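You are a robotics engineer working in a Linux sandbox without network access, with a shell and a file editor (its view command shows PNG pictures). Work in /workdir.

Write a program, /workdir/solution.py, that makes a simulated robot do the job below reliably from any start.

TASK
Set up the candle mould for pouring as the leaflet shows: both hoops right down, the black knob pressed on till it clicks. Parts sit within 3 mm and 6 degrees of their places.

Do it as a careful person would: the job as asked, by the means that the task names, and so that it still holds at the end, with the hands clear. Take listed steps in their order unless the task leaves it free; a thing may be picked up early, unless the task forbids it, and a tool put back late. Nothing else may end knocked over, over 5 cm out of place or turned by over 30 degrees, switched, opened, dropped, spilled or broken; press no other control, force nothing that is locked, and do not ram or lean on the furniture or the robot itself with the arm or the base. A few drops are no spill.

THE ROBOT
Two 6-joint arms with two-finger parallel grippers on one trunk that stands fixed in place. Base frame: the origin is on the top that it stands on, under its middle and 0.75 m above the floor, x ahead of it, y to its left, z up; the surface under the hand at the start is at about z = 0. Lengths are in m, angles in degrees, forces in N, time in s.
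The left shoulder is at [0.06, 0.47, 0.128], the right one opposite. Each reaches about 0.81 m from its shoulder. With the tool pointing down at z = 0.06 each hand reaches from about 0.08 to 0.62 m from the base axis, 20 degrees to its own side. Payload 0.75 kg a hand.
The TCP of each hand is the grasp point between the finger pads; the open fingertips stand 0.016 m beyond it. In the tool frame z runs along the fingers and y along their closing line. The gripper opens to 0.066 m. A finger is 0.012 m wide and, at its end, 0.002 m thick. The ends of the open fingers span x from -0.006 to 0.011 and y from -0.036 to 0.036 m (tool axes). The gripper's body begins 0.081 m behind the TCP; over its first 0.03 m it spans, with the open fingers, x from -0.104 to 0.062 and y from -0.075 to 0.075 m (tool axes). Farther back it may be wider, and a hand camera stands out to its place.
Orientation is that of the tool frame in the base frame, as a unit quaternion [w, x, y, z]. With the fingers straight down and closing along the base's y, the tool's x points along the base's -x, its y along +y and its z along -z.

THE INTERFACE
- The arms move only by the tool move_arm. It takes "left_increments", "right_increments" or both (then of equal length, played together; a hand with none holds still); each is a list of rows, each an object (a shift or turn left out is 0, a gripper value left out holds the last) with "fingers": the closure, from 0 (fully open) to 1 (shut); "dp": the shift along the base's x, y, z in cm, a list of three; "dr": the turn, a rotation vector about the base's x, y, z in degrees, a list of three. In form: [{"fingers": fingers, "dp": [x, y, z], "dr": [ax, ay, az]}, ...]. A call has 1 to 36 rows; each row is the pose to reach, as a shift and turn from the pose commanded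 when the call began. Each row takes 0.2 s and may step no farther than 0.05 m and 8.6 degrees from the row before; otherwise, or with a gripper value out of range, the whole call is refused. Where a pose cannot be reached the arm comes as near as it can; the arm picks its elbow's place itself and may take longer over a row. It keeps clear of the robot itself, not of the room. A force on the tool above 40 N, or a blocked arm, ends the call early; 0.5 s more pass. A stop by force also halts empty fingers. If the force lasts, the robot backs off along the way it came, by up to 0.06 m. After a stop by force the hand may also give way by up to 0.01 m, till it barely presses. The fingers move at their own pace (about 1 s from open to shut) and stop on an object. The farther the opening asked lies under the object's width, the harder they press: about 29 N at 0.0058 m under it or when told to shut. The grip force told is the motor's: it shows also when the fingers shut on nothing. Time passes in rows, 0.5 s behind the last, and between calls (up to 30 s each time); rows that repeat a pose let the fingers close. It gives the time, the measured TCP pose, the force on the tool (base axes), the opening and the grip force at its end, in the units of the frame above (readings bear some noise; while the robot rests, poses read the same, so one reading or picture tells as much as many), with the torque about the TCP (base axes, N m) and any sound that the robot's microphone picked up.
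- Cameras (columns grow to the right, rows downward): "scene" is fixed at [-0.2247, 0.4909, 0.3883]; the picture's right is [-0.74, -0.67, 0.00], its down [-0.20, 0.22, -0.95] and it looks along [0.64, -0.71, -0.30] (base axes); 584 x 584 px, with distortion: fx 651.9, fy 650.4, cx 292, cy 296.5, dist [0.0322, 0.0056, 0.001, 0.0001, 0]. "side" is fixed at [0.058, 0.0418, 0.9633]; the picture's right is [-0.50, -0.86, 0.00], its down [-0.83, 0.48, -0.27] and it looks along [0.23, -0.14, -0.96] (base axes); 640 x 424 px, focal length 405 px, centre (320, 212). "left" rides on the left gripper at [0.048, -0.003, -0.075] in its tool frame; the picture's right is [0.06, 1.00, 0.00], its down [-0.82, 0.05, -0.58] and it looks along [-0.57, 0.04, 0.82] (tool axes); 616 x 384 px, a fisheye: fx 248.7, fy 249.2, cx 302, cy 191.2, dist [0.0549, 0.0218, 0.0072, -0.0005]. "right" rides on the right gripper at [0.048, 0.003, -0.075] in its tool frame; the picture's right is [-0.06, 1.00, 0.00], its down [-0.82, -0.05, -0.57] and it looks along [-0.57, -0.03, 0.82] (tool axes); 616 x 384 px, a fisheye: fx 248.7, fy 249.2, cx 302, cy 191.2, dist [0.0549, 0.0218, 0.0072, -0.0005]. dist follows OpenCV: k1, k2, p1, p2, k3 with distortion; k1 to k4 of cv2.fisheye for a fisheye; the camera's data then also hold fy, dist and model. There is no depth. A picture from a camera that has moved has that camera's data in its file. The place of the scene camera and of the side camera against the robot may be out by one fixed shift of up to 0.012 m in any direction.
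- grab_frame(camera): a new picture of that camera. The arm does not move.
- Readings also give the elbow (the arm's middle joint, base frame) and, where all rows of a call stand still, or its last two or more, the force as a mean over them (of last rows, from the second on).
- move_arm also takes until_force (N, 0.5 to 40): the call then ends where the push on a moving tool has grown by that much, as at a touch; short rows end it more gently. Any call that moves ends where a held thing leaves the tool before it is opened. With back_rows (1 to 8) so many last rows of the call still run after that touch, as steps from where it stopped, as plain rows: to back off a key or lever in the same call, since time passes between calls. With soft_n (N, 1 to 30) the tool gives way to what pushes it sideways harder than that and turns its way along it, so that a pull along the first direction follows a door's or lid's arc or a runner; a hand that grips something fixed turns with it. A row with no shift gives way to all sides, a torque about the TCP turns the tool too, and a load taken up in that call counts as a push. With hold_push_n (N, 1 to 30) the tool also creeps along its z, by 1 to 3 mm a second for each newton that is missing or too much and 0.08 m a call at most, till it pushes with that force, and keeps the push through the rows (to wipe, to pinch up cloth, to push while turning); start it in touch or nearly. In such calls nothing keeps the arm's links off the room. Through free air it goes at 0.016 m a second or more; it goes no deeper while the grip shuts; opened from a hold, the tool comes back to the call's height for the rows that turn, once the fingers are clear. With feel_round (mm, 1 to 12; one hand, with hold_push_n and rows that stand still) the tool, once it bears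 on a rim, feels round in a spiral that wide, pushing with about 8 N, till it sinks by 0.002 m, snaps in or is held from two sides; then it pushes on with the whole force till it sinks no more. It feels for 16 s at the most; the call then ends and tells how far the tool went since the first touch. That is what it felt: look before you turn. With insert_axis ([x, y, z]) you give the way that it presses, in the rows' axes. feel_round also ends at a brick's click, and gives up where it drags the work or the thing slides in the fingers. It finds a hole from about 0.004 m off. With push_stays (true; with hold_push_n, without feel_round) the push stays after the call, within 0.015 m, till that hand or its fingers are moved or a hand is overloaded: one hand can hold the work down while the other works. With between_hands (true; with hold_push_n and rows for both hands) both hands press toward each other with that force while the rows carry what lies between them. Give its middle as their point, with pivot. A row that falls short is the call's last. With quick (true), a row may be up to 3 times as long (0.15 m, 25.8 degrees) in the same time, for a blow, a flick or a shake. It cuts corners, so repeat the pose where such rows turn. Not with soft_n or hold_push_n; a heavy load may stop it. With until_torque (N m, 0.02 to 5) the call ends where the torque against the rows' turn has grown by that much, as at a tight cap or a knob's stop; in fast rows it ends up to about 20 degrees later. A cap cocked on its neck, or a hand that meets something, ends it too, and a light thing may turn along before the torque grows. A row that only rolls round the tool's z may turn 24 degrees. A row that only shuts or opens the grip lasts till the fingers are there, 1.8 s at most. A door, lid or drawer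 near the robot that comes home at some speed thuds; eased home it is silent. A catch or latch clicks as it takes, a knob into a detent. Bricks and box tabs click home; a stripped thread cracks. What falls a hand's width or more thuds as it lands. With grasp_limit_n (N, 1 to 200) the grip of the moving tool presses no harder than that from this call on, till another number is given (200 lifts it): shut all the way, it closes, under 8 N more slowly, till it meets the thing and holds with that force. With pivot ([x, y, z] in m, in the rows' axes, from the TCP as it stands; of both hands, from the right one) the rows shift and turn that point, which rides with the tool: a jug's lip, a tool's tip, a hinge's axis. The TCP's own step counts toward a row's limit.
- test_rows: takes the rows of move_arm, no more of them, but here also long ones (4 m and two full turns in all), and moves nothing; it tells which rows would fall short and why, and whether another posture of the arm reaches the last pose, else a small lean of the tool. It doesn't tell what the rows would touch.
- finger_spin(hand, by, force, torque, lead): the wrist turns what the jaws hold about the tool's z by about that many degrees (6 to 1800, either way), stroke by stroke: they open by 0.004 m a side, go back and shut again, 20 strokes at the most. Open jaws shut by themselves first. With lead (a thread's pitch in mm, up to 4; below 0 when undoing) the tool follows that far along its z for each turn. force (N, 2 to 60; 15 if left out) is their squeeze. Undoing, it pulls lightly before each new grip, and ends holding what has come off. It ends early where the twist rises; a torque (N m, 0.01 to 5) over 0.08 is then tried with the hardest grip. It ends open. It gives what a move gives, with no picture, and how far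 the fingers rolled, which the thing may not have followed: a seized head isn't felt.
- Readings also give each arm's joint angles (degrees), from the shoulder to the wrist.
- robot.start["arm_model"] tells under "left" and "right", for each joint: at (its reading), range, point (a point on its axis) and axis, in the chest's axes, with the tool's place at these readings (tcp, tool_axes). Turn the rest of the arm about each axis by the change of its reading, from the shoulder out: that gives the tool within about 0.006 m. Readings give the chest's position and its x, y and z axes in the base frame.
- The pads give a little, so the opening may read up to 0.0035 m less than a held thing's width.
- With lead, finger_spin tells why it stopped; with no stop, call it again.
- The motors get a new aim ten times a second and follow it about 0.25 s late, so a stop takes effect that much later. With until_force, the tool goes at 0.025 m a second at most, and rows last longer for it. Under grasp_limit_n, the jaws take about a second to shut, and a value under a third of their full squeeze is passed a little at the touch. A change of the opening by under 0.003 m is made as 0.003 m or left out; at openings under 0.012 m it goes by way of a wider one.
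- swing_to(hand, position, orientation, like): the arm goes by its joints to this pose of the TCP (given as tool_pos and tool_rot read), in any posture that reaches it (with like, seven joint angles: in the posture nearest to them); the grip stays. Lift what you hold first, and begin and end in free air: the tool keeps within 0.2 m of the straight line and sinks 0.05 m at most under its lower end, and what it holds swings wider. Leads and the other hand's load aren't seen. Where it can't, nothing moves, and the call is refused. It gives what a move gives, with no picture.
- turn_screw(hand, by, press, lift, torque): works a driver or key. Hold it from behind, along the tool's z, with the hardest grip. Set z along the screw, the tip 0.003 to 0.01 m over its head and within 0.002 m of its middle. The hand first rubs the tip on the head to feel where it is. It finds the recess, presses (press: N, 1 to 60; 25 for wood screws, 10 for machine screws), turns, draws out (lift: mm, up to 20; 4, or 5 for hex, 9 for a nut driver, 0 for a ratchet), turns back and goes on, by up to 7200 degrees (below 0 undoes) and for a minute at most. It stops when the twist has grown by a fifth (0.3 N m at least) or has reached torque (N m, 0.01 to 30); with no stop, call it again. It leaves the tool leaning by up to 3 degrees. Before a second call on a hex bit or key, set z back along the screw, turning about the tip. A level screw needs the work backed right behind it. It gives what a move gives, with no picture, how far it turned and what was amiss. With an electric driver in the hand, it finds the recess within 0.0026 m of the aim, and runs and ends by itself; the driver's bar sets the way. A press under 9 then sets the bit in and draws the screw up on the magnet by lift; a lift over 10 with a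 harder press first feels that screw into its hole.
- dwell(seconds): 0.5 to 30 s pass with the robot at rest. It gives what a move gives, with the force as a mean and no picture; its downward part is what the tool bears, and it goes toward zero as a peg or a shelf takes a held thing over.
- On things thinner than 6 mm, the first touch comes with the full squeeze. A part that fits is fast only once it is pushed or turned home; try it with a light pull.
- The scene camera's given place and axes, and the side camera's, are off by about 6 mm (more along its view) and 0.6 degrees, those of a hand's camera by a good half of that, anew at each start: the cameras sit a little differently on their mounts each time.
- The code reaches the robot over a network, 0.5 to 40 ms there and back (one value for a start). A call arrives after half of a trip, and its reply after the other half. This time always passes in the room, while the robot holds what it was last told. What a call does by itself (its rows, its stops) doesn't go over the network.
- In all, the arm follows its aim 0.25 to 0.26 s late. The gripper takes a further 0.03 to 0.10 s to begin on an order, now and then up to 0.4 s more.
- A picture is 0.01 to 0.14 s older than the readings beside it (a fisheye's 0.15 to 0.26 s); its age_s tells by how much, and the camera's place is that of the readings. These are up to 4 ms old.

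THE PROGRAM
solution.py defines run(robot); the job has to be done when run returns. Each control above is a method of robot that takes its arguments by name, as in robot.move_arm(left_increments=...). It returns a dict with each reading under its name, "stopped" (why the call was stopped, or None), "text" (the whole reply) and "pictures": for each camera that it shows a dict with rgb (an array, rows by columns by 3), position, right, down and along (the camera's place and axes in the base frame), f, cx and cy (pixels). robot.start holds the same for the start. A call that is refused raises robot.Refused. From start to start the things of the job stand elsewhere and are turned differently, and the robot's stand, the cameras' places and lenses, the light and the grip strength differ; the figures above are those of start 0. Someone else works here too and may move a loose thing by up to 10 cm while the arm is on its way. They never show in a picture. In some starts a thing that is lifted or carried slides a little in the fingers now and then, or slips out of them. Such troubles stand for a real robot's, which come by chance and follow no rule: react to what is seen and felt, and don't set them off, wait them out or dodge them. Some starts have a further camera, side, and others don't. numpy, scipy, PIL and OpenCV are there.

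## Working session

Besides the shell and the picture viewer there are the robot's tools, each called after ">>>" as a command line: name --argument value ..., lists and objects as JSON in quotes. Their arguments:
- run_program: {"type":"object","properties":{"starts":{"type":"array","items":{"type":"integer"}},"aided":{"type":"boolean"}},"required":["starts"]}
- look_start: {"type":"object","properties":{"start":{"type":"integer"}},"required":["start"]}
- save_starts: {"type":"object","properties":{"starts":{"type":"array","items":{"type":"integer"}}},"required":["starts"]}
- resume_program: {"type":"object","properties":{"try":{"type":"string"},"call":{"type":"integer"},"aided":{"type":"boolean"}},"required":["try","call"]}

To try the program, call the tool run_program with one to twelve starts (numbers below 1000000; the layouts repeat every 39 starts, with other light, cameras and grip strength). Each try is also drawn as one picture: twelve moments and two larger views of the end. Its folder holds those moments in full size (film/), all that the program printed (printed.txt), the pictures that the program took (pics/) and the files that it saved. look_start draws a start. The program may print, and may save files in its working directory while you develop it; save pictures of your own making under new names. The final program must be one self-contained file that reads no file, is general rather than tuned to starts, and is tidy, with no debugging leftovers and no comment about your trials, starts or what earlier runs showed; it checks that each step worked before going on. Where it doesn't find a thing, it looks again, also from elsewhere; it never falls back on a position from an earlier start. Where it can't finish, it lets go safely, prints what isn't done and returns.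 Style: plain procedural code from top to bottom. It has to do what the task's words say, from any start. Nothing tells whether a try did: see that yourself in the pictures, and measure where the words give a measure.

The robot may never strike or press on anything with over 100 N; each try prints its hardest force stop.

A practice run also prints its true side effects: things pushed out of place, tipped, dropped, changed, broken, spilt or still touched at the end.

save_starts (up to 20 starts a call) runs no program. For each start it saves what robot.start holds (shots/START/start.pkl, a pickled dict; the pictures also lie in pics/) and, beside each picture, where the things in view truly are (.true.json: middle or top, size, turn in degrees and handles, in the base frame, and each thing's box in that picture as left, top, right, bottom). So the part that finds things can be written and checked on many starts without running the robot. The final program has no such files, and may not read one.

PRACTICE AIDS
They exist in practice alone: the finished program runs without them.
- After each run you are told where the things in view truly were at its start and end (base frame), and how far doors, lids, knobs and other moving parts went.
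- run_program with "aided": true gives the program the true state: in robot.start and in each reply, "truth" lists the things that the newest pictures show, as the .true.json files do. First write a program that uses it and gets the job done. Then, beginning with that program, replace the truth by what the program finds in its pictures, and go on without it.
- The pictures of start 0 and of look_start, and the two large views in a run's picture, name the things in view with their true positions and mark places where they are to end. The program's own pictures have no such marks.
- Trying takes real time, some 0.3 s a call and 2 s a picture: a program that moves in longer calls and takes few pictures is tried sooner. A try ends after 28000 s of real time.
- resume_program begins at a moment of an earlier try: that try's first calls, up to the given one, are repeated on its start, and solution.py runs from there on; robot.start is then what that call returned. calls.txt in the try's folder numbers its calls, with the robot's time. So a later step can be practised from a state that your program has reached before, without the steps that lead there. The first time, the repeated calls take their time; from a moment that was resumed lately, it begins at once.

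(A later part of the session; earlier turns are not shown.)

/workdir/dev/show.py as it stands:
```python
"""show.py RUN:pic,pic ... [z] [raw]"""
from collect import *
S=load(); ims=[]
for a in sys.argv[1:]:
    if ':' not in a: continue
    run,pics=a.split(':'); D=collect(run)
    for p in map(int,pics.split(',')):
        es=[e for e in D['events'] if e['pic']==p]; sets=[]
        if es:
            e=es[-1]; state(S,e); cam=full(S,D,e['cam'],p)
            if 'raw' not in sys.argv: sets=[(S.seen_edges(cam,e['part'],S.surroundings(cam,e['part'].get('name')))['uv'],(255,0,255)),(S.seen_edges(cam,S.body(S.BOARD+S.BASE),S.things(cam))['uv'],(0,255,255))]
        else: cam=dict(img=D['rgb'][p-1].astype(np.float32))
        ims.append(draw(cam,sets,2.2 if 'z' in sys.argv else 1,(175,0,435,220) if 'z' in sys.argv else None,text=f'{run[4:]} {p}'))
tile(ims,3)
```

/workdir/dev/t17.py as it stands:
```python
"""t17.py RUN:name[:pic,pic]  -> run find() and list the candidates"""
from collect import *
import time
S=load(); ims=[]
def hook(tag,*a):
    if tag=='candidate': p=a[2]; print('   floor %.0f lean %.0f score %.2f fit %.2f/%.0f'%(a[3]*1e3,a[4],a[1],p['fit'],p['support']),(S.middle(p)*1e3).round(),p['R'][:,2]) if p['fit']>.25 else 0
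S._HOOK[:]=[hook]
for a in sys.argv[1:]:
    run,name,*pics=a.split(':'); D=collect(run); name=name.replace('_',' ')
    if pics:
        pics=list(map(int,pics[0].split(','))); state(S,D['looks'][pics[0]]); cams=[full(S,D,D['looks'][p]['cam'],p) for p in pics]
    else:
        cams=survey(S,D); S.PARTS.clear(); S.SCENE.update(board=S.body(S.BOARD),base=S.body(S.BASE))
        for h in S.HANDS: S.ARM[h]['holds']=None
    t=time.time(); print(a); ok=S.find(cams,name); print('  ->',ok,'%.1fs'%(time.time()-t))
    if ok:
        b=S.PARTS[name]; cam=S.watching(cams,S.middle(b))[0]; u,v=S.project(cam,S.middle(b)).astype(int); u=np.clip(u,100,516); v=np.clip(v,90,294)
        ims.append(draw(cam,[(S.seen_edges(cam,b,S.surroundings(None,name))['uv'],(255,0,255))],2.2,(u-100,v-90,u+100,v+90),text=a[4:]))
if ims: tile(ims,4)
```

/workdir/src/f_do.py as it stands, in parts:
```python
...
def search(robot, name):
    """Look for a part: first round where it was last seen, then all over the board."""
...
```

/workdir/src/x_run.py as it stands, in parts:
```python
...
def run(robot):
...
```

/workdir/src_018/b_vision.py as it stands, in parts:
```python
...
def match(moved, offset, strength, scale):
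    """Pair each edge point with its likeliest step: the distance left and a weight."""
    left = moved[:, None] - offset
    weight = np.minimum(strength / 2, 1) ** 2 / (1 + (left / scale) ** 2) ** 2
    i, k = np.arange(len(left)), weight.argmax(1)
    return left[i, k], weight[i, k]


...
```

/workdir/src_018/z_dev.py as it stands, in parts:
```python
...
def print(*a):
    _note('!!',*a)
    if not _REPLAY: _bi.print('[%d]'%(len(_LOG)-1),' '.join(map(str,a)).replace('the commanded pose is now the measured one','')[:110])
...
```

>>> run_program --starts '[14,53,61,71,38,40,41,44,47,50,51,52]'

```text
start 14: the program ran to its end; ended at 589 s after 267 calls; force stops 0; side effects: none; picture: runs/019_start14/film.png
truly, at the start (base frame, m): wick pin middle [0.307, 0.041, 0.02], turned -119.0 degrees; mould half middle [0.277, 0.103, 0.059], turned -87.0 degrees; mould half middle [0.248, -0.105, 0.059], turned 140.0 degrees; large hoop middle [0.232, -0.221, 0.017], turned 19.0 degrees; small hoop middle [0.321, -0.289, 0.017], turned -96.0 degrees; pouring collar middle [0.522, -0.224, 0.023], turned 72.0 degrees; centring bar middle [0.429, -0.433, 0.016], turned -26.0 degrees; wick knob middle [0.413, 0.201, 0.02], turned 61.0 degrees; tea towel middle [0.422, 0.5, 0.003], its own corners [[0.536, 0.667, 0.001], [0.531, 0.665, 0.003], [0.532, 0.658, 0.004], [0.532, 0.654, 0.006]], 26% lying open; mould base middle [0.365, -0.115, 0.022], turned -90.0 degrees; mould kit board middle [0.385, -0.115, 0.011], turned -90.0 degrees
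truly, at the end (base frame, m): wick pin middle [0.365, -0.115, 0.093], turned -40.0 degrees; mould half middle [0.365, -0.103, 0.075], turned 90.0 degrees; mould half middle [0.365, -0.126, 0.075], turned -90.0 degrees; large hoop middle [0.365, -0.115, 0.043], turned 10.0 degrees; small hoop middle [0.364, -0.115, 0.095], turned -81.0 degrees; pouring collar middle [0.365, -0.115, 0.127], turned 30.0 degrees; centring bar middle [0.365, -0.115, 0.148], turned 90.0 degrees; wick knob middle [0.365, -0.115, 0.168], turned 17.0 degrees; tea towel middle [0.422, 0.5, 0.003], its own corners [[0.536, 0.667, 0.001], [0.531, 0.665, 0.003], [0.532, 0.658, 0.004], [0.532, 0.654, 0.006]], 26% lying open
[80] second half: the left arm was stopped: stopped in row 9 (left hand): the held thing left the tool; 
[201] bar: the right arm was stopped: stopped in row 5 (right hand): the held thing left the tool; 
[267] The mould is set up.

start 53: the program ran to its end; ended at 520 s after 231 calls; force stops 0; side effects: none; picture: runs/019_start53/film.png
truly, at the start (base frame, m): wick pin middle [0.307, 0.041, 0.02], turned -119.0 degrees; mould half middle [0.277, 0.103, 0.059], turned -87.0 degrees; mould half middle [0.248, -0.105, 0.059], turned 140.0 degrees; large hoop middle [0.232, -0.221, 0.017], turned 19.0 degrees; small hoop middle [0.321, -0.289, 0.017], turned -96.0 degrees; pouring collar middle [0.522, -0.224, 0.023], turned 72.0 degrees; centring bar middle [0.429, -0.433, 0.016], turned -26.0 degrees; wick knob middle [0.413, 0.201, 0.02], turned 62.0 degrees; tea towel middle [0.421, 0.5, 0.003], its own corners [[0.536, 0.667, 0.001], [0.531, 0.665, 0.003], [0.532, 0.659, 0.004], [0.532, 0.654, 0.006]], 26% lying open; thumb nut middle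 [0.515, -0.4, 0.667], turned -90.0 degrees; thumb nut middle [0.515, -0.345, 0.667], turned -90.0 degrees; thumb nut middle [0.515, -0.29, 0.667], turned -90.0 degrees
truly, at the end (base frame, m): wick pin middle [0.365, -0.115, 0.093], turned -40.0 degrees; mould half middle [0.365, -0.126, 0.075], turned -90.0 degrees; mould half middle [0.365, -0.104, 0.075], turned 90.0 degrees; large hoop middle [0.365, -0.116, 0.043], turned 19.0 degrees; small hoop middle [0.365, -0.114, 0.095], turned -81.0 degrees; pouring collar middle [0.365, -0.115, 0.127], turned 27.0 degrees; centring bar middle [0.365, -0.115, 0.148], turned 90.0 degrees; wick knob middle [0.365, -0.115, 0.168], turned 25.0 degrees; tea towel middle [0.421, 0.5, 0.003], its own corners [[0.536, 0.667, 0.001], [0.531, 0.665, 0.003], [0.532, 0.659, 0.004], [0.532, 0.654, 0.006]], 26% lying open
[231] The mould is set up.

start 61: the program ran to its end; ended at 482 s after 214 calls; force stops 0; side effects: none; picture: runs/019_start61/film.png
truly, at the start (base frame, m): wick pin middle [0.544, 0.018, 0.051], turned -93.0 degrees; mould half middle [0.263, -0.045, 0.059], turned 28.0 degrees; mould half middle [0.243, 0.042, 0.059], turned 73.0 degrees; large hoop middle [0.243, -0.197, 0.017], turned 145.0 degrees; small hoop middle [0.273, -0.314, 0.017], turned -19.0 degrees; pouring collar middle [0.486, -0.113, 0.023], turned -61.0 degrees; centring bar middle [0.457, -0.415, 0.016], turned -83.0 degrees; wick knob middle [0.361, 0.168, 0.02], turned -149.0 degrees; tea towel middle [0.422, 0.5, 0.003], its own corners [[0.536, 0.667, 0.001], [0.531, 0.665, 0.003], [0.532, 0.658, 0.004], [0.532, 0.654, 0.006]], 26% lying open; mould base middle [0.365, -0.115, 0.022], turned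 -90.0 degrees; mould kit board middle [0.385, -0.115, 0.011], turned -90.0 degrees; mould leaflet middle [0.67, -0.115, 0.133], turned -90.0 degrees
truly, at the end (base frame, m): wick pin middle [0.365, -0.115, 0.093], turned -11.0 degrees; mould half middle [0.365, -0.126, 0.075], turned -90.0 degrees; mould half middle [0.365, -0.103, 0.075], turned 90.0 degrees; large hoop middle [0.365, -0.114, 0.043], turned 116.0 degrees; small hoop middle [0.366, -0.114, 0.095], turned -2.0 degrees; pouring collar middle [0.365, -0.115, 0.127], turned -16.0 degrees; centring bar middle [0.365, -0.115, 0.148], turned -85.0 degrees; wick knob middle [0.365, -0.115, 0.168], turned -164.0 degrees; tea towel middle [0.422, 0.5, 0.003], its own corners [[0.536, 0.667, 0.001], [0.531, 0.665, 0.003], [0.532, 0.658, 0.004], [0.532, 0.654, 0.006]], 26% lying open
[214] The mould is set up.

start 71: the program ran to its end; ended at 551 s after 238 calls; force stops 0; side effects: none; picture: runs/019_start71/film.png
truly, at the start (base frame, m): wick pin middle [0.459, -0.108, 0.02], turned 29.0 degrees; mould half middle [0.235, -0.066, 0.059], turned 27.0 degrees; mould half middle [0.335, 0.204, 0.059], turned -103.0 degrees; large hoop middle [0.234, -0.18, 0.017], turned 104.0 degrees; small hoop middle [0.258, -0.266, 0.017], turned 33.0 degrees; pouring collar middle [0.44, -0.228, 0.023], turned -114.0 degrees; centring bar middle [0.46, -0.373, 0.016], turned -38.0 degrees; wick knob middle [0.484, 0.139, 0.02], turned 156.0 degrees; mould base middle [0.365, -0.115, 0.022], turned -90.0 degrees; mould kit board middle [0.385, -0.115, 0.011], turned -90.0 degrees; mould leaflet middle [0.67, -0.115, 0.133], turned -90.0 degrees
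truly, at the end (base frame, m): wick pin middle [0.365, -0.114, 0.093], turned 162.0 degrees; mould half middle [0.365, -0.126, 0.075], turned -90.0 degrees; mould half middle [0.365, -0.103, 0.075], turned 90.0 degrees; large hoop middle [0.365, -0.114, 0.043], turned 63.0 degrees; small hoop middle [0.365, -0.114, 0.095], turned 33.0 degrees; pouring collar middle [0.365, -0.115, 0.127], turned -128.0 degrees; centring bar middle [0.365, -0.115, 0.148], turned 90.0 degrees; wick knob middle [0.365, -0.114, 0.168], turned 96.0 degrees; tea towel middle [0.421, 0.5, 0.003], its own corners [[0.536, 0.667, 0.001], [0.531, 0.665, 0.003], [0.532, 0.659, 0.004], [0.532, 0.654, 0.006]], 26% lying open
[238] The mould is set up.

start 38: the program ran to its end; ended at 633 s after 281 calls; force stops 0; side effects: none; picture: runs/019_start38/film.png
truly, at the start (base frame, m): wick pin middle [0.437, 0.104, 0.087], turned 81.0 degrees; mould half middle [0.233, 0.118, 0.059], turned -156.0 degrees; mould half middle [0.233, 0.049, 0.059], turned -140.0 degrees; large hoop middle [0.279, -0.243, 0.017], turned -168.0 degrees; small hoop middle [0.262, -0.326, 0.017], turned 117.0 degrees; pouring collar middle [0.438, -0.265, 0.023], turned -128.0 degrees; centring bar middle [0.384, -0.366, 0.02], turned 50.0 degrees; wick knob middle [0.465, 0.209, 0.02], turned -80.0 degrees; tea towel middle [0.421, 0.5, 0.003], its own corners [[0.536, 0.667, 0.001], [0.531, 0.665, 0.003], [0.532, 0.659, 0.004], [0.532, 0.654, 0.006]], 26% lying open; mould base middle [0.365, -0.115, 0.022], turned -90.0 degrees; mould kit board middle [0.385, -0.115, 0.011], turned -90.0 degrees; ball finial middle [0.46, -0.16, 0.672], turned -90.0 degrees; pillar candle middle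 [0.46, -0.08, 0.695], turned -90.0 degrees
truly, at the end (base frame, m): wick pin middle [0.365, -0.115, 0.093], turned 167.0 degrees; mould half middle [0.365, -0.104, 0.075], turned 89.0 degrees; mould half middle [0.365, -0.127, 0.075], turned -91.0 degrees; large hoop middle [0.365, -0.115, 0.043], turned 177.0 degrees; small hoop middle [0.365, -0.115, 0.095], turned 123.0 degrees; pouring collar middle [0.365, -0.114, 0.127], turned -115.0 degrees; centring bar middle [0.365, -0.115, 0.148], turned 90.0 degrees; wick knob middle [0.365, -0.115, 0.168], turned -142.0 degrees; tea towel middle [0.421, 0.5, 0.003], its own corners [[0.536, 0.667, 0.001], [0.531, 0.665, 0.003], [0.532, 0.659, 0.004], [0.532, 0.654, 0.006]], 26% lying open
[55] first half: the right arm was stopped: stopped in row 33 (right hand): the held thing left the tool; 
[62] first half: neither hand can get at it
[281] The mould is set up.

start 40: the program ran to its end; ended at 503 s after 232 calls; force stops 0; side effects: none; picture: runs/019_start40/film.png
truly, at the start (base frame, m): wick pin middle [0.43, -0.009, 0.087], turned -45.0 degrees; mould half middle [0.286, 0.071, 0.059], turned -8.0 degrees; mould half middle [0.196, -0.203, 0.059], turned 141.0 degrees; large hoop middle [0.198, -0.299, 0.017], turned -140.0 degrees; small hoop middle [0.176, -0.39, 0.017], turned -95.0 degrees; pouring collar middle [0.436, -0.23, 0.023], turned -32.0 degrees; centring bar middle [0.436, -0.467, 0.016], turned -50.0 degrees; wick knob middle [0.407, 0.062, 0.02], turned -43.0 degrees; tea towel middle [0.372, 0.4, 0.003], its own corners [[0.486, 0.567, 0.001], [0.481, 0.565, 0.003], [0.482, 0.559, 0.004], [0.482, 0.554, 0.006]], 26% lying open; mould base middle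 [0.315, -0.215, 0.022], turned -90.0 degrees; mould kit board middle [0.335, -0.215, 0.011], turned -90.0 degrees; mould leaflet middle [0.62, -0.215, 0.133], turned -90.0 degrees
truly, at the end (base frame, m): wick pin middle [0.316, -0.214, 0.093], turned -61.0 degrees; mould half middle [0.315, -0.204, 0.075], turned 90.0 degrees; mould half middle [0.315, -0.226, 0.075], turned -90.0 degrees; large hoop middle [0.315, -0.215, 0.043], turned 174.0 degrees; small hoop middle [0.315, -0.215, 0.095], turned -77.0 degrees; pouring collar middle [0.316, -0.214, 0.127], turned -47.0 degrees; centring bar middle [0.317, -0.213, 0.148], turned 90.0 degrees; wick knob middle [0.317, -0.213, 0.168], turned -58.0 degrees; tea towel middle [0.372, 0.4, 0.003], its own corners [[0.486, 0.567, 0.001], [0.481, 0.565, 0.003], [0.482, 0.559, 0.004], [0.482, 0.554, 0.006]], 26% lying open; mould base middle [0.315, -0.215, 0.022], turned -90.0 degrees; mould kit board middle [0.335, -0.215, 0.011], turned -90.0 degrees
[163] collar: it isn't where it was
[232] The mould is set up.

start 41: the program ran to its end; ended at 460 s after 208 calls; force stops 0; side effects: none; picture: runs/019_start41/film.png
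truly, at the start (base frame, m): wick pin middle [0.342, -0.077, 0.087], turned -175.0 degrees; mould half middle [0.263, -0.062, 0.059], turned -158.0 degrees; mould half middle [0.235, 0.039, 0.059], turned 13.0 degrees; large hoop middle [0.285, -0.3, 0.017], turned -175.0 degrees; small hoop middle [0.266, -0.425, 0.017], turned -177.0 degrees; pouring collar middle [0.428, -0.269, 0.023], turned -151.0 degrees; centring bar middle [0.365, -0.483, 0.016], turned 36.0 degrees; wick knob middle [0.436, 0.116, 0.02], turned 73.0 degrees; tea towel middle [0.422, 0.45, 0.003], its own corners [[0.536, 0.617, 0.001], [0.531, 0.615, 0.003], [0.532, 0.608, 0.004], [0.532, 0.604, 0.006]], 26% lying open; mould base middle [0.365, -0.165, 0.022], turned -90.0 degrees; mould kit board middle [0.385, -0.165, 0.011], turned -90.0 degrees; mould leaflet middle [0.669, -0.182, 0.133], turned -91.0 degrees
truly, at the end (base frame, m): wick pin middle [0.366, -0.165, 0.093], turned -175.0 degrees; mould half middle [0.365, -0.176, 0.075], turned -89.0 degrees; mould half middle [0.365, -0.153, 0.075], turned 91.0 degrees; large hoop middle [0.365, -0.165, 0.043], turned 167.0 degrees; small hoop middle [0.365, -0.165, 0.095], turned -147.0 degrees; pouring collar middle [0.365, -0.164, 0.127], turned -76.0 degrees; centring bar middle [0.366, -0.164, 0.148], turned 89.0 degrees; wick knob middle [0.366, -0.164, 0.168], turned 43.0 degrees; tea towel middle [0.422, 0.45, 0.003], its own corners [[0.536, 0.617, 0.001], [0.531, 0.615, 0.003], [0.532, 0.608, 0.004], [0.532, 0.604, 0.006]], 26% lying open; mould base middle [0.365, -0.165, 0.022], turned -90.0 degrees; mould kit board middle [0.385, -0.165, 0.011], turned -90.0 degrees
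[208] The mould is set up.

start 44: the program ran to its end; ended at 619 s after 269 calls; force stops 0; side effects: none; picture: runs/019_start44/film.png
truly, at the start (base frame, m): wick pin middle [0.488, -0.029, 0.087], turned -169.0 degrees; mould half middle [0.277, 0.102, 0.059], turned 164.0 degrees; mould half middle [0.33, 0.063, 0.059], turned 96.0 degrees; large hoop middle [0.315, -0.245, 0.017], turned -90.0 degrees; small hoop middle [0.23, -0.316, 0.017], turned 3.0 degrees; pouring collar middle [0.513, -0.196, 0.023], turned -60.0 degrees; centring bar middle [0.493, -0.37, 0.016], turned 52.0 degrees; wick knob middle [0.385, 0.119, 0.02], turned 63.0 degrees; tea towel middle [0.422, 0.5, 0.003], its own corners [[0.536, 0.667, 0.001], [0.531, 0.665, 0.003], [0.532, 0.658, 0.004], [0.532, 0.654, 0.006]], 26% lying open; mould base middle [0.365, -0.115, 0.022], turned -90.0 degrees; mould kit board middle [0.385, -0.115, 0.011], turned -90.0 degrees; mould leaflet middle [0.67, -0.115, 0.133], turned -90.0 degrees
truly, at the end (base frame, m): wick pin middle [0.365, -0.115, 0.093], turned -172.0 degrees; mould half middle [0.365, -0.103, 0.075], turned 91.0 degrees; mould half middle [0.365, -0.126, 0.075], turned -88.0 degrees; large hoop middle [0.364, -0.115, 0.043], turned -42.0 degrees; small hoop middle [0.364, -0.114, 0.095], turned 2.0 degrees; pouring collar middle [0.365, -0.115, 0.127], turned -90.0 degrees; centring bar middle [0.365, -0.114, 0.148], turned 90.0 degrees; wick knob middle [0.365, -0.115, 0.168], turned -57.0 degrees; tea towel middle [0.422, 0.5, 0.003], its own corners [[0.536, 0.667, 0.001], [0.531, 0.665, 0.003], [0.532, 0.658, 0.004], [0.532, 0.654, 0.006]], 26% lying open
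[217] knob: it isn't where it was
[269] The mould is set up.

start 47: the program ran to its end; ended at 505 s after 225 calls; force stops 0; side effects: none; picture: runs/019_start47/film.png
truly, at the start (base frame, m): wick pin middle [0.498, 0.078, 0.087], turned 35.0 degrees; mould half middle [0.268, -0.091, 0.059], turned -31.0 degrees; mould half middle [0.343, 0.145, 0.059], turned -169.0 degrees; large hoop middle [0.239, -0.226, 0.017], turned -177.0 degrees; small hoop middle [0.223, -0.322, 0.017], turned -83.0 degrees; pouring collar middle [0.508, -0.055, 0.023], turned -27.0 degrees; centring bar middle [0.507, -0.375, 0.016], turned -115.0 degrees; wick knob middle [0.416, 0.209, 0.02], turned 41.0 degrees; mould base middle [0.365, -0.115, 0.022], turned -90.0 degrees; mould kit board middle [0.385, -0.115, 0.011], turned -90.0 degrees; mould leaflet middle [0.67, -0.115, 0.133], turned -90.0 degrees
truly, at the end (base frame, m): wick pin middle [0.365, -0.115, 0.093], turned 139.0 degrees; mould half middle [0.366, -0.126, 0.075], turned -90.0 degrees; mould half middle [0.365, -0.103, 0.075], turned 90.0 degrees; large hoop middle [0.365, -0.114, 0.043], turned -179.0 degrees; small hoop middle [0.366, -0.114, 0.095], turned -83.0 degrees; pouring collar middle [0.366, -0.114, 0.127], turned -27.0 degrees; centring bar middle [0.366, -0.115, 0.148], turned 90.0 degrees; wick knob middle [0.365, -0.115, 0.168], turned -4.0 degrees; tea towel middle [0.421, 0.5, 0.003], its own corners [[0.536, 0.667, 0.001], [0.531, 0.665, 0.003], [0.532, 0.659, 0.004], [0.532, 0.654, 0.006]], 26% lying open
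[225] The mould is set up.

start 50: the program ran to its end; ended at 506 s after 228 calls; force stops 0; side effects: none; picture: runs/019_start50/film.png
truly, at the start (base frame, m): wick pin middle [0.397, 0.05, 0.087], turned -178.0 degrees; mould half middle [0.291, -0.01, 0.059], turned -176.0 degrees; mould half middle [0.238, 0.154, 0.059], turned -34.0 degrees; large hoop middle [0.302, -0.303, 0.017], turned 92.0 degrees; small hoop middle [0.293, -0.393, 0.017], turned 88.0 degrees; pouring collar middle [0.479, -0.105, 0.023], turned -24.0 degrees; centring bar middle [0.448, -0.398, 0.016], turned -32.0 degrees; wick knob middle [0.389, 0.172, 0.02], turned 162.0 degrees; mould base middle [0.365, -0.115, 0.022], turned -90.0 degrees; mould kit board middle [0.385, -0.115, 0.011], turned -90.0 degrees; mould leaflet middle [0.67, -0.115, 0.133], turned -90.0 degrees
truly, at the end (base frame, m): wick pin middle [0.365, -0.115, 0.093], turned 169.0 degrees; mould half middle [0.365, -0.104, 0.075], turned 91.0 degrees; mould half middle [0.366, -0.127, 0.075], turned -89.0 degrees; large hoop middle [0.365, -0.115, 0.043], turned 92.0 degrees; small hoop middle [0.365, -0.115, 0.095], turned 118.0 degrees; pouring collar middle [0.365, -0.114, 0.127], turned -9.0 degrees; centring bar middle [0.365, -0.115, 0.148], turned 90.0 degrees; wick knob middle [0.365, -0.115, 0.168], turned 117.0 degrees; tea towel middle [0.422, 0.5, 0.003], its own corners [[0.536, 0.667, 0.001], [0.531, 0.665, 0.003], [0.532, 0.658, 0.004], [0.532, 0.654, 0.006]], 26% lying open
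[228] The mould is set up.

start 51: the program ran to its end; ended at 551 s after 243 calls; force stops 0; side effects: none; picture: runs/019_start51/film.png
truly, at the start (base frame, m): wick pin middle [0.481, -0.08, 0.087], turned 82.0 degrees; mould half middle [0.289, 0.131, 0.059], turned -128.0 degrees; mould half middle [0.217, -0.01, 0.059], turned -24.0 degrees; large hoop middle [0.313, -0.272, 0.017], turned -170.0 degrees; small hoop middle [0.222, -0.31, 0.017], turned -156.0 degrees; pouring collar middle [0.448, -0.29, 0.023], turned -84.0 degrees; centring bar middle [0.459, -0.395, 0.016], turned -117.0 degrees; wick knob middle [0.468, 0.194, 0.02], turned 98.0 degrees; tea towel middle [0.421, 0.5, 0.003], its own corners [[0.536, 0.667, 0.001], [0.531, 0.665, 0.003], [0.532, 0.659, 0.004], [0.532, 0.654, 0.006]], 26% lying open; mould base middle [0.365, -0.115, 0.022], turned -90.0 degrees; mould kit board middle [0.385, -0.115, 0.011], turned -90.0 degrees
truly, at the end (base frame, m): wick pin middle [0.365, -0.114, 0.093], turned 85.0 degrees; mould half middle [0.365, -0.103, 0.075], turned 90.0 degrees; mould half middle [0.365, -0.126, 0.075], turned -90.0 degrees; large hoop middle [0.365, -0.115, 0.043], turned 168.0 degrees; small hoop middle [0.365, -0.114, 0.095], turned -157.0 degrees; pouring collar middle [0.366, -0.114, 0.127], turned -69.0 degrees; centring bar middle [0.366, -0.114, 0.148], turned -90.0 degrees; wick knob middle [0.365, -0.114, 0.168], turned 48.0 degrees; tea towel middle [0.421, 0.5, 0.003], its own corners [[0.536, 0.667, 0.001], [0.531, 0.665, 0.003], [0.532, 0.659, 0.004], [0.532, 0.654, 0.006]], 26% lying open
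[168] bar: it isn't where it was
[184] bar: the right arm was stopped: stopped in row 5 (right hand): the held thing left the tool; 
[243] The mould is set up.

start 52: the program ran to its end; ended at 478 s after 221 calls; force stops 0; side effects: none; picture: runs/019_start52/film.png
truly, at the start (base frame, m): wick pin middle [0.469, 0.062, 0.087], turned -19.0 degrees; mould half middle [0.233, -0.15, 0.059], turned 94.0 degrees; mould half middle [0.227, -0.083, 0.059], turned 172.0 degrees; large hoop middle [0.265, -0.219, 0.017], turned -70.0 degrees; small hoop middle [0.243, -0.337, 0.017], turned 145.0 degrees; pouring collar middle [0.477, -0.087, 0.023], turned 91.0 degrees; centring bar middle [0.416, -0.433, 0.016], turned 93.0 degrees; wick knob middle [0.371, 0.206, 0.02], turned 87.0 degrees; tea towel middle [0.422, 0.5, 0.003], its own corners [[0.536, 0.667, 0.001], [0.531, 0.665, 0.003], [0.532, 0.658, 0.004], [0.532, 0.654, 0.006]], 26% lying open; mould base middle [0.365, -0.115, 0.022], turned -90.0 degrees; mould kit board middle [0.385, -0.115, 0.011], turned -90.0 degrees
truly, at the end (base frame, m): wick pin middle [0.366, -0.114, 0.093], turned -21.0 degrees; mould half middle [0.366, -0.103, 0.075], turned 90.0 degrees; mould half middle [0.366, -0.126, 0.075], turned -90.0 degrees; large hoop middle [0.366, -0.114, 0.043], turned -129.0 degrees; small hoop middle [0.365, -0.114, 0.095], turned 158.0 degrees; pouring collar middle [0.367, -0.114, 0.127], turned 136.0 degrees; centring bar middle [0.366, -0.114, 0.148], turned 90.0 degrees; wick knob middle [0.366, -0.114, 0.168], turned 58.0 degrees; tea towel middle [0.422, 0.5, 0.003], its own corners [[0.536, 0.667, 0.001], [0.531, 0.665, 0.003], [0.532, 0.658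, 0.004], [0.532, 0.654, 0.006]], 26% lying open
[221] The mould is set up.
```

```bash
cd /workdir/runs; for r in 019_start61 019_start40; do echo "#### $r"; sed -n '/== bar/,$p' $r/notes.txt | cut -c1-150; done; grep -h "base " 019_start40/notes.txt; ls 019_start40 019_start40/film
```

```text
#### 019_start61
== bar (call 157, pic 40)
  take bar 0.24 right tilt 0 open 30 pinch (0.0 0.0 10.0) (92.7 -300.1 8.0)
  fit pic41 bar 0.61/101 (92.2 -299.9 8.2) moved (-0.4 0.2 0.1) (0.0 -1.5 -0.1)
  fit pic42 bar 0.58/128 (91.9 -299.2 7.9) moved (-0.3 0.7 -0.3) (0.2 0.6 0.3)
  settle 0 (-0.2 0.5 -0.8)
  shut 14.9
== bar (call 164, pic 42)
  held pic43 bar 0.64/131 at (0.4 -0.3 180.8) change (0.0 0.0 -0.8) (-0.0 0.3 0.2)
  settle 4 (0.1 -0.2 0.2)
  foot 165 (-0.3 -0.7 165.8) [-0.7, -1.7, -2.1]
  foot 153 (-0.9 -1.9 151.4) [-1.2, -1.1, -3.3]
  foot 138 (-1.0 -0.2 141.1) [-2.0, -0.7, 0.9]
== bar (call 176, pic 43)
  judge pic44 bar 0.65/84 (-0.2 -0.7 139.8) moved (-0.3 -0.0 -1.2) (-0.6 0.0 4.3)
== knob (call 178, pic 44)
  take knob 3.02 left tilt 0 open 34 pinch (0.0 0.0 12.0) (-3.9 283.8 9.0)
  fit pic45 knob 0.86/91 (-3.8 283.2 9.4) moved (0.1 -0.6 0.4) (-0.0 0.0 0.0)
  fit pic46 knob 0.76/110 (-3.9 283.4 10.0) moved (-0.1 0.2 0.6) (0.0 -0.0 0.0)
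  settle 0 (0.8 -0.5 -0.1)
  shut 18.7
== knob (call 185, pic 46)
  held pic47 knob 0.64/61 at (-121.0 122.3 28.8) change (1.9 -0.1 -0.2) (-0.1 0.8 0.0)
  settle 1 (-0.2 -0.9 0.8)
  foot put (-119.3 119.4 9.3) [-0.6, 2.9, 1.2]
== knob (call 192, pic 47)
  take knob 0.03 right tilt 0 open 34 pinch (0.0 0.0 12.0) (-119.3 119.4 9.0)
  fit pic48 knob 0.66/69 (-119.7 119.9 9.0) moved (-0.4 0.6 0.0) (0.0 -0.0 -0.0)
  fit pic49 knob 0.59/87 (-120.0 119.5 9.5) moved (-0.3 -0.5 0.5) (0.1 -0.0 0.0)
  settle 2 (-0.7 0.2 0.7)
  shut 18.7
== knob (call 202, pic 49)
  held pic50 knob 0.63/64 at (-0.1 -1.8 185.7) change (0.7 0.1 0.0) (0.0 0.4 0.0)
  settle 2 (-0.1 0.6 -0.1)
  foot 165 (0.4 -0.8 166.3) [1.4, 1.9, 0.4]
  foot 156 (0.1 -0.2 158.6) [-0.4, 0.5, 2.6]
  call 209 ['heard: snap']
  foot 152 (0.1 0.6 157.6) [3.6, 6.3, 7.7]
== knob (call 211, pic 50)
  judge pic51 knob 0.73/58 (-0.1 0.7 157.5) moved (-0.2 1.3 -0.0) (-0.9 0.1 0.0)
!! The mould is set up.
cpu 28 s, calls 214, pictures 51
#### 019_start40
== bar (call 190, pic 47)
  take bar 0.14 right tilt 0 open 30 pinch (0.0 0.0 10.0) (119.9 -250.3 11.0)
  fit pic48 bar 0.58/96 (122.0 -252.5 9.1) moved (2.0 -2.2 -1.9) (-1.5 -0.6 -0.3)
  fit pic49 bar 0.54/115 (122.1 -253.3 8.4) moved (0.1 -0.8 -0.6) (-1.2 0.2 0.1)
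  settle 2 (0.6 0.4 -0.1)
  shut 14.8
== bar (call 198, pic 49)
  held pic50 bar 0.61/119 at (0.7 -0.2 186.3) change (0.4 0.1 -1.2) (-0.3 0.8 -0.3)
  settle 3 (-0.0 -0.1 0.3)
  foot 165 (0.0 -0.5 165.0) [0.7, 0.0, -0.2]
  foot 153 (-0.1 -0.1 151.8) [1.3, 0.0, -1.7]
  foot 138 (0.7 0.9 140.5) [2.1, 2.9, 5.0]
== bar (call 209, pic 50)
  register pic51 0.62/505 (-0.8 -3.0 -3.0)
  judge pic51 bar 0.58/80 (0.0 0.9 141.8) moved (0.0 1.4 0.8) (-0.9 -0.2 -1.5)
== knob (call 211, pic 51)
  take knob 0.73 right tilt 20 open 34 pinch (0.0 0.0 13.3) (92.5 277.4 9.0)
  fit pic52 knob 0.55/47 (92.0 277.0 8.5) moved (-0.6 -0.4 -0.5) (-0.0 0.0 -0.0)
  fit pic53 knob 0.68/92 (92.7 276.9 8.9) moved (0.8 -0.1 0.5) (0.0 -0.0 0.0)
  settle 0 (0.1 0.1 -0.8)
  shut 18.9
== knob (call 217, pic 53)
  held pic54 knob 0.66/63 at (1.5 -2.2 187.1) change (0.3 -0.0 -0.4) (0.1 0.2 -0.1)
  settle 4 (0.0 -0.3 -0.0)
  foot 165 (0.8 -0.4 164.4) [2.0, 1.7, 0.1]
  foot 156 (1.3 0.7 158.2) [2.0, 1.4, 1.8]
  foot 152 (3.0 2.4 158.1) [1.0, 0.9, 5.3]
  call 227 ['heard: snap']
  foot 148 (2.5 2.4 157.2) [-0.9, -1.6, 7.5]
== knob (call 229, pic 54)
  judge pic55 knob 0.52/39 (-0.1 1.2 159.3) moved (-0.1 1.5 1.8) (-2.8 0.4 -0.0)
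!! The mould is set up.
cpu 38 s, calls 232, pictures 55
  base 0.41/118 (-0.6 -0.7 -0.0)
  base 0.32/53 (-1.4 -1.3 -0.0)
  base 0.45/62 (-0.1 -0.4 -0.0)
  base 0.38/53 (0.9 0.5 -0.0)
  base 0.40/65 (0.2 -0.5 -0.0)
019_start40:
calls.txt
film
film.png
log.pkl
mark_107.pkl
mark_109.pkl
mark_116.pkl
mark_130.pkl
mark_132.pkl
mark_139.pkl
mark_159.pkl
mark_161.pkl
mark_165.pkl
mark_169.pkl
mark_175.pkl
mark_188.pkl
mark_190.pkl
mark_198.pkl
mark_209.pkl
mark_211.pkl
mark_217.pkl
mark_229.pkl
mark_25.pkl
mark_33.pkl
mark_47.pkl
mark_49.pkl
mark_57.pkl
mark_71.pkl
mark_73.pkl
mark_80.pkl
mark_87.pkl
mark_95.pkl
notes.txt
pics
printed.txt
solution.py

019_start40/film:
00_0s.png
01_24s.png
02_50s.png
03_87s.png
04_110s.png
05_143s.png
06_181s.png
07_227s.png
08_282s.png
09_337s.png
10_420s.png
11_503s.png
```

```bash
cd /workdir/runs; grep -H "judge" 019_*/notes.txt | sed 's/_start/ /; s/\/notes.txt: */ /' | awk '{print}' | grep -E "bar|knob" | cut -c5-140
```

```text
14 judge pic55 bar 0.66/91 (0.8 -1.3 141.2) moved (0.2 -0.6 0.2) (0.0 0.2 -0.2)
14 judge pic62 knob 0.78/60 (0.0 -0.6 158.5) moved (0.1 0.0 1.0) (-0.3 -0.1 0.0)
38 judge pic56 bar 0.68/101 (-0.9 0.1 140.5) moved (0.1 0.7 -0.5) (-0.3 -0.2 -0.8)
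38 judge pic63 knob 0.73/58 (-0.3 -0.3 157.9) moved (0.2 0.2 0.4) (-0.1 0.4 -0.0)
40 judge pic51 bar 0.58/80 (0.0 0.9 141.8) moved (0.0 1.4 0.8) (-0.9 -0.2 -1.5)
40 judge pic55 knob 0.52/39 (-0.1 1.2 159.3) moved (-0.1 1.5 1.8) (-2.8 0.4 -0.0)
41 judge pic44 bar 0.60/82 (0.3 -0.3 141.2) moved (0.2 -0.2 0.2) (-0.7 0.0 -1.0)
41 judge pic51 knob 0.63/50 (-0.5 0.6 158.2) moved (0.1 1.2 0.7) (-1.8 0.5 0.0)
44 judge pic50 bar 0.59/78 (0.2 -1.2 140.2) moved (0.1 -0.6 -0.8) (-0.2 -0.7 -0.2)
44 judge pic72 knob 0.62/49 (-0.1 0.4 157.4) moved (0.2 0.7 -0.1) (-1.4 -0.0 -0.0)
47 judge pic47 bar 0.64/85 (0.5 -0.8 140.9) moved (0.1 -0.4 -0.1) (-0.0 0.0 -0.2)
47 judge pic54 knob 0.75/57 (-0.0 -0.0 158.2) moved (0.0 0.6 0.7) (-0.5 0.0 -0.0)
50 judge pic47 bar 0.61/84 (0.3 -0.2 141.7) moved (0.2 0.4 0.7) (-0.5 0.0 -0.9)
50 judge pic54 knob 0.63/50 (-0.6 -0.0 158.2) moved (0.2 0.6 0.7) (-1.1 0.2 0.0)
51 judge pic54 bar 0.66/92 (0.0 -0.1 140.8) moved (-0.0 0.4 -0.2) (-0.5 -0.2 -0.8)
51 judge pic61 knob 0.72/57 (-0.1 0.6 157.5) moved (0.0 0.9 -0.0) (-1.0 0.3 0.0)
52 judge pic45 bar 0.67/85 (1.1 -0.0 140.3) moved (0.1 -1.0 -0.7) (0.2 -0.2 -0.0)
52 judge pic52 knob 0.68/53 (0.6 0.6 158.2) moved (0.3 0.5 0.7) (-1.2 0.7 0.1)
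53 judge pic47 bar 0.62/82 (-0.4 -0.1 141.1) moved (-0.2 0.6 0.1) (-0.3 -0.3 -0.3)
53 judge pic54 knob 0.65/51 (-0.3 -0.0 158.4) moved (0.2 0.7 0.9) (-1.0 0.1 0.0)
61 judge pic44 bar 0.65/84 (-0.2 -0.7 139.8) moved (-0.3 -0.0 -1.2) (-0.6 0.0 4.3)
61 judge pic51 knob 0.73/58 (-0.1 0.7 157.5) moved (-0.2 1.3 -0.0) (-0.9 0.1 0.0)
71 judge pic47 bar 0.60/81 (0.0 0.0 141.2) moved (0.1 0.3 0.2) (-0.3 -0.3 -0.6)
71 judge pic54 knob 0.63/50 (-0.7 0.3 158.6) moved (0.0 1.0 1.1) (-1.4 -0.2 0.0)
```

```bash
cd /workdir/runs; cat > ../dev/stat.py <<'E'
import sys,re,glob
for d in sorted(sum((glob.glob('/workdir/runs/'+a+'*') for a in sys.argv[1:]),[])):
    cur=None; st={}; fmax=0; extra=[]
    for l in open(d+'/notes.txt'):
        m=re.match(r'== (.*) \(call',l)
        if m: cur=m.group(1); st.setdefault(cur,dict(settle=0,take=0,judge=0,try_=0)); continue
        if not cur: continue
        s=st[cur]; w=l.split()
        if not w: continue
        if w[0]=='take': s['take']+=1
        if w[0]=='judge': s['judge']+=1
        if w[0]=='foot':
            if w[1] in('dip','30','119','165'): s['try_']+=1
            if w[1]=='ease': extra.append('ease:'+cur)
            f=eval(l[l.index('['):]); fmax=max(fmax,sum(x*x for x in f)**.5)
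        if w[0] in('fit','held','judge'):
            v=float(re.search(r'(\d\.\d\d)/',l).group(1))
            if v<.3: extra.append(f'{w[0]}{w[1][3:]}={v}')
        if w[0]=='held':
            a=[abs(float(x)) for x in re.findall(r'-?\d+\.\d',l[l.index('change'):])]
            if max(a[:3])>3 or max(a[3:])>4: extra.append(f'slide{w[1][3:]}:{cur}')
    print(d.split('/')[-1].ljust(13),' '.join('%d%d%d'%(s['take'],s['try_'],s['judge']) for s in st.values()),'F%.0f'%fmax,' '.join(extra))
E
mv ../dev/stat.py ../dev/rstat.py; python3 ../dev/rstat.py 018 019
```

```text
018_start22   111 111 112 111 111 111 111 211 F11 
018_start32   121 111 211 111 111 111 111 211 F11 fit12=0.29 fit13=0.28
018_start37   111 211 211 111 111 111 111 211 F10 slide34:large hoop slide49:bar
018_start38   111 311 211 111 111 111 1000 F7 slide48:collar
018_start45   111 111 211 111 111 111 111 211 F10 
019_start14   111 111 311 111 111 111 211 211 F11 
019_start38   111 411 211 111 111 111 111 211 F8 slide50:collar
019_start40   111 111 211 111 121 211 111 111 F10 slide36:small hoop fit40=0.01
019_start41   111 111 111 111 111 111 111 211 F10 
019_start44   111 211 211 111 111 111 111 311 F8 fit54=0.0
019_start47   111 111 211 111 111 111 111 211 F8 
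019_start50   111 211 111 111 111 111 111 211 F9 
019_start51   111 111 211 111 111 111 311 211 F10 slide31:large hoop fit44=0.01 fit48=0.29
019_start52   111 111 111 111 111 111 121 211 F9 
019_start53   111 211 111 111 111 111 111 211 F8 
019_start61   111 111 111 111 111 111 111 211 F11 
019_start71   111 111 211 111 111 111 111 211 F10 
```

```bash
cd /workdir/runs; sed -n '/== first half/,/== second half/p' 019_start38/notes.txt | cut -c1-150 | grep -v settle; echo; sed -n '/== second half/,/== large/p' 019_start14/notes.txt | cut -c1-150 | grep -v settle; grep -h "held" 018_start37/notes.txt 019_start{38,40,51}/notes.txt | grep -E "pic(34|49|50|36|31) "
```

```text
== first half (call 44, pic 15)
  take first half 1.74 right tilt 0 open 56 pinch (8.0 0.0 90.0) (-123.0 172.4 8.8)
  fit pic16 first half 0.68/180 (-123.4 171.1 8.4) moved (-0.4 -1.3 -0.4) (-0.0 0.1 1.2)
  fit pic17 first half 0.67/277 (-123.8 170.3 8.7) moved (-0.4 -0.8 0.2) (-0.1 0.1 0.3)
  shut 38.9
== first half (call 53, pic 17)
  call 55 ['stopped in row 33 (right hand): the held thing left the tool; the commanded pose is now the measured one']
!! first half: the right arm was stopped: stopped in row 33 (right hand): the held thing left the tool; the commanded pose is now the measured one
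== first half (call 58, pic 17)
== first half (call 62, pic 19)
  take first half inf None None (-87.4 -96.8 11.3)
!! first half: neither hand can get at it
== first half (call 62, pic 19)
== first half (call 66, pic 21)
  take first half 5.67 right tilt 55 open 60 pinch (2.0 0.0 50.0) (-85.7 -97.5 31.8)
  fit pic22 first half 0.79/248 (-85.6 -97.9 31.2) moved (0.1 -0.4 -0.6) (1.0 -1.1 0.1)
  fit pic23 first half 0.73/373 (-85.9 -97.6 31.1) moved (-0.3 0.3 -0.1) (-0.0 -0.7 -0.1)
  shut 44.2
== first half (call 75, pic 23)
  held pic24 first half 0.73/355 at (160.9 -342.7 27.7) change (-0.1 0.1 -0.0) (-0.1 0.0 -0.2)
  foot put (161.9 -342.3 10.2) [-7.8, 2.4, 0.4]
== first half (call 83, pic 24)
  take first half 0.22 right tilt 0 open 56 pinch (8.0 0.0 90.0) (161.9 -342.3 9.0)
  fit pic25 first half 0.69/186 (160.7 -342.3 8.9) moved (-1.1 -0.0 -0.1) (-0.1 0.2 0.4)
  fit pic26 first half 0.60/211 (160.8 -342.2 9.8) moved (0.1 0.1 0.9) (0.1 -0.0 -0.8)
  shut 40.5
== first half (call 91, pic 26)
  held pic27 first half 0.56/176 at (-0.5 -55.8 48.2) change (-0.5 1.4 -1.5) (-0.9 -0.2 0.7)
  held pic28 first half 0.53/164 at (-0.6 -7.8 44.5) change (-0.2 -0.2 -0.1) (0.2 -0.2 0.6)
  foot 30 (-1.1 -1.5 26.3) [-1.0, -1.7, -4.5]
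  foot 22.5 (1.1 1.1 24.9) [0.6, 0.9, 0.7]
== first half (call 105, pic 28)
  judge pic29 first half 0.66/106 (0.6 0.4 24.6) moved (0.0 0.2 -0.4) (-0.5 0.6 1.0)
== second half (call 107, pic 29)

== second half (call 71, pic 20)
  take second half 3.04 left tilt 0 open 56 pinch (8.0 0.0 90.0) (-88.9 230.7 9.0)
  fit pic21 second half 0.64/166 (-88.9 229.7 8.2) moved (-0.0 -1.0 -0.8) (-0.0 0.2 -1.4)
  fit pic22 second half 0.66/256 (-88.9 229.6 8.9) moved (-0.0 -0.1 0.7) (-0.0 -0.0 0.2)
  shut 39.5
== second half (call 79, pic 22)
  call 80 ['stopped in row 9 (left hand): the held thing left the tool; the commanded pose is now the measured one']
!! second half: the left arm was stopped: stopped in row 9 (left hand): the held thing left the tool; the commanded pose is now the measured one
== second half (call 83, pic 22)
== second half (call 87, pic 24)
  take second half 3.02 left tilt 0 open 56 pinch (8.0 0.0 90.0) (-106.3 225.4 9.0)
  fit pic25 second half 0.64/167 (-106.7 225.1 8.4) moved (-0.4 -0.3 -0.6) (0.1 0.2 0.6)
  fit pic26 second half 0.60/209 (-105.8 224.5 8.1) moved (0.8 -0.6 -0.3) (-0.0 -0.2 -0.1)
  shut 38.9
== second half (call 96, pic 26)
  held pic27 second half 0.68/243 at (-120.1 120.0 28.8) change (-0.2 -0.6 -1.2) (0.5 0.1 0.9)
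  foot put (-120.0 119.0 9.6) [1.0, -2.5, 1.3]
== second half (call 103, pic 27)
  take second half 0.24 right tilt 0 open 56 pinch (8.0 0.0 90.0) (-120.0 119.0 9.0)
  fit pic28 second half 0.60/150 (-119.2 119.1 8.2) moved (0.8 0.2 -0.8) (0.0 -0.0 0.3)
  fit pic29 second half 0.67/251 (-119.3 119.1 10.5) moved (-0.2 -0.0 2.3) (-0.1 0.0 0.0)
  shut 39.5
== second half (call 111, pic 29)
  held pic30 second half 0.75/265 at (-0.7 56.0 44.4) change (-0.4 -0.8 1.8) (0.5 -2.5 0.9)
  held pic31 second half 0.75/257 at (0.4 8.9 42.8) change (0.2 -0.1 0.1) (0.0 0.1 0.1)
  foot 30 (-0.6 0.7 31.2) [0.5, 0.5, -1.3]
  foot 22.5 (-0.5 0.9 24.7) [1.3, 2.0, 1.6]
== second half (call 125, pic 31)
  judge pic32 second half 0.68/115 (0.2 0.4 23.4) moved (0.1 0.3 -1.6) (-0.2 0.6 -0.9)
== large hoop (call 127, pic 32)
  held pic34 large hoop 0.75/362 at (0.1 -0.6 183.0) change (-1.0 -0.1 5.8) (0.2 0.2 0.0)
  held pic49 bar 0.59/139 at (2.2 -5.4 183.4) change (6.3 -0.2 0.7) (0.6 -5.2 -0.3)
  held pic36 second half 0.64/179 at (-1.9 4.9 42.2) change (0.1 -0.0 0.1) (-0.0 0.2 -0.1)
  held pic50 collar 0.70/362 at (0.9 1.0 187.7) change (-3.0 0.2 -3.7) (-0.1 -3.1 -0.1)
  held pic31 large hoop 0.75/369 at (2.0 0.6 189.4) change (-0.1 -0.0 -0.0) (0.1 0.0 -0.0)
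  held pic36 small hoop 0.37/162 at (2.1 3.6 189.4) change (-2.9 -0.1 1.5) (0.2 -13.0 0.0)
  held pic50 bar 0.61/119 at (0.7 -0.2 186.3) change (0.4 0.1 -1.2) (-0.3 0.8 -0.3)
  held pic31 large hoop 0.82/416 at (-0.3 -1.1 184.7) change (-0.8 -0.0 4.0) (0.1 -0.9 0.0)
  held pic36 small hoop 0.40/199 at (0.0 1.2 182.9) change (-0.6 -0.0 0.2) (-0.1 -0.1 -0.0)
```

```bash
cd /workdir/dev; sed -n '/== small hoop/,/== collar/p' ../runs/019_start40/notes.txt | cut -c1-150; python3 collect.py 019_start38 019_start40 >/dev/null; OMP_NUM_THREADS=1 python3 t17.py 019_start38:first_half:18,19 019_start38:first_half:20,21; cp ../pics/m.png ../pics/m1.png; python3 show.py 019_start40:35,36,37 019_start40:35,36,37 z; python3 - <<'E'
from PIL import Image
import subprocess
a=Image.open('/workdir/pics/m.png').crop((0,0,1716,484)); subprocess.run('python3 show.py 019_start40:35,36,37 z raw',shell=True); b=Image.open('/workdir/pics/m.png'); c=Image.open('/workdir/pics/m1.png')
W=Image.new('RGB',(1716,484*2+396)); W.paste(a,(0,0)); W.paste(b,(0,484)); W.paste(c,(0,968)); W.save('/workdir/pics/m.png')
E
```

```text
== small hoop (call 132, pic 33)
  take small hoop 0.52 right tilt 0 open 66 pinch (0.0 0.0 11.0) (-138.7 -175.1 9.0)
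  fit pic34 small hoop 0.46/166 (-138.9 -175.3 9.8) moved (-0.2 -0.1 0.8) (0.0 -0.0 0.0)
  fit pic35 small hoop 0.40/199 (-138.5 -175.1 9.6) moved (0.3 0.2 -0.2) (-0.0 -0.0 -0.0)
  settle 1 (-0.8 -0.2 -0.7)
  shut 51.1
== small hoop (call 139, pic 35)
  held pic36 small hoop 0.37/162 at (2.1 3.6 189.4) change (-2.9 -0.1 1.5) (0.2 -13.0 0.0)
  base 0.32/53 (-1.4 -1.3 -0.0)
  held pic37 small hoop 0.31/130 at (-0.8 -0.6 136.6) change (-0.1 0.0 0.0) (0.3 -1.1 0.2)
  base 0.45/62 (-0.1 -0.4 -0.0)
  settle 4 (-0.3 -0.7 -3.3)
  foot 119 (1.6 0.9 123.7) [0.6, 0.2, 6.9]
  held pic38 small hoop 0.43/196 at (0.3 -0.1 132.4) change (0.9 0.2 -1.3) (-0.6 2.4 -0.2)
  base 0.38/53 (0.9 0.5 -0.0)
  settle 2 (0.1 -0.6 0.6)
  foot 119 (0.2 -0.6 116.2) [-2.5, -4.8, -2.7]
  foot 107 (2.1 1.7 106.8) [-1.5, -0.3, -0.6]
  foot 95 (1.7 0.6 93.0) [1.0, 0.6, -0.8]
  foot 83 (3.0 2.7 88.2) [1.4, 1.4, 9.3]
== small hoop (call 159, pic 38)
  judge pic39 small hoop 0.53/75 (0.4 -0.2 85.6) moved (-0.5 -0.7 -0.9) (1.1 0.7 0.0)
== collar (call 161, pic 39)
019_start38:first_half:18,19
   floor 9 lean 90 score 0.41 fit 0.61/245 [-106.  -51.   32.] [-0.4   0.91  0.  ]
   floor 9 lean 90 score 0.41 fit 0.39/156 [-105.  -51.   32.] [ 0.44 -0.9   0.  ]
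   floor 9 lean -90 score 0.87 fit 0.51/129 [-107.  -51.   14.] [-0.4   0.92  0.05]
   floor 9 lean -90 score 0.87 fit 0.38/89 [-106.  -51.    9.] [ 0.43 -0.9   0.  ]
  -> True 2.8s
019_start38:first_half:20,21
   floor 9 lean 90 score 0.51 fit 0.72/267 [-106.  -52.   32.] [-0.4   0.92 -0.  ]
   floor 9 lean 90 score 0.51 fit 0.48/167 [-106.  -52.   32.] [ 0.4  -0.91 -0.  ]
   floor 9 lean -90 score 0.83 fit 0.47/117 [-103.  -50.    9.] [-0.4   0.92  0.  ]
   floor 9 lean -90 score 0.83 fit 0.35/92 [-103.  -50.    9.] [ 0.42 -0.91 -0.  ]
  -> True 2.9s
```

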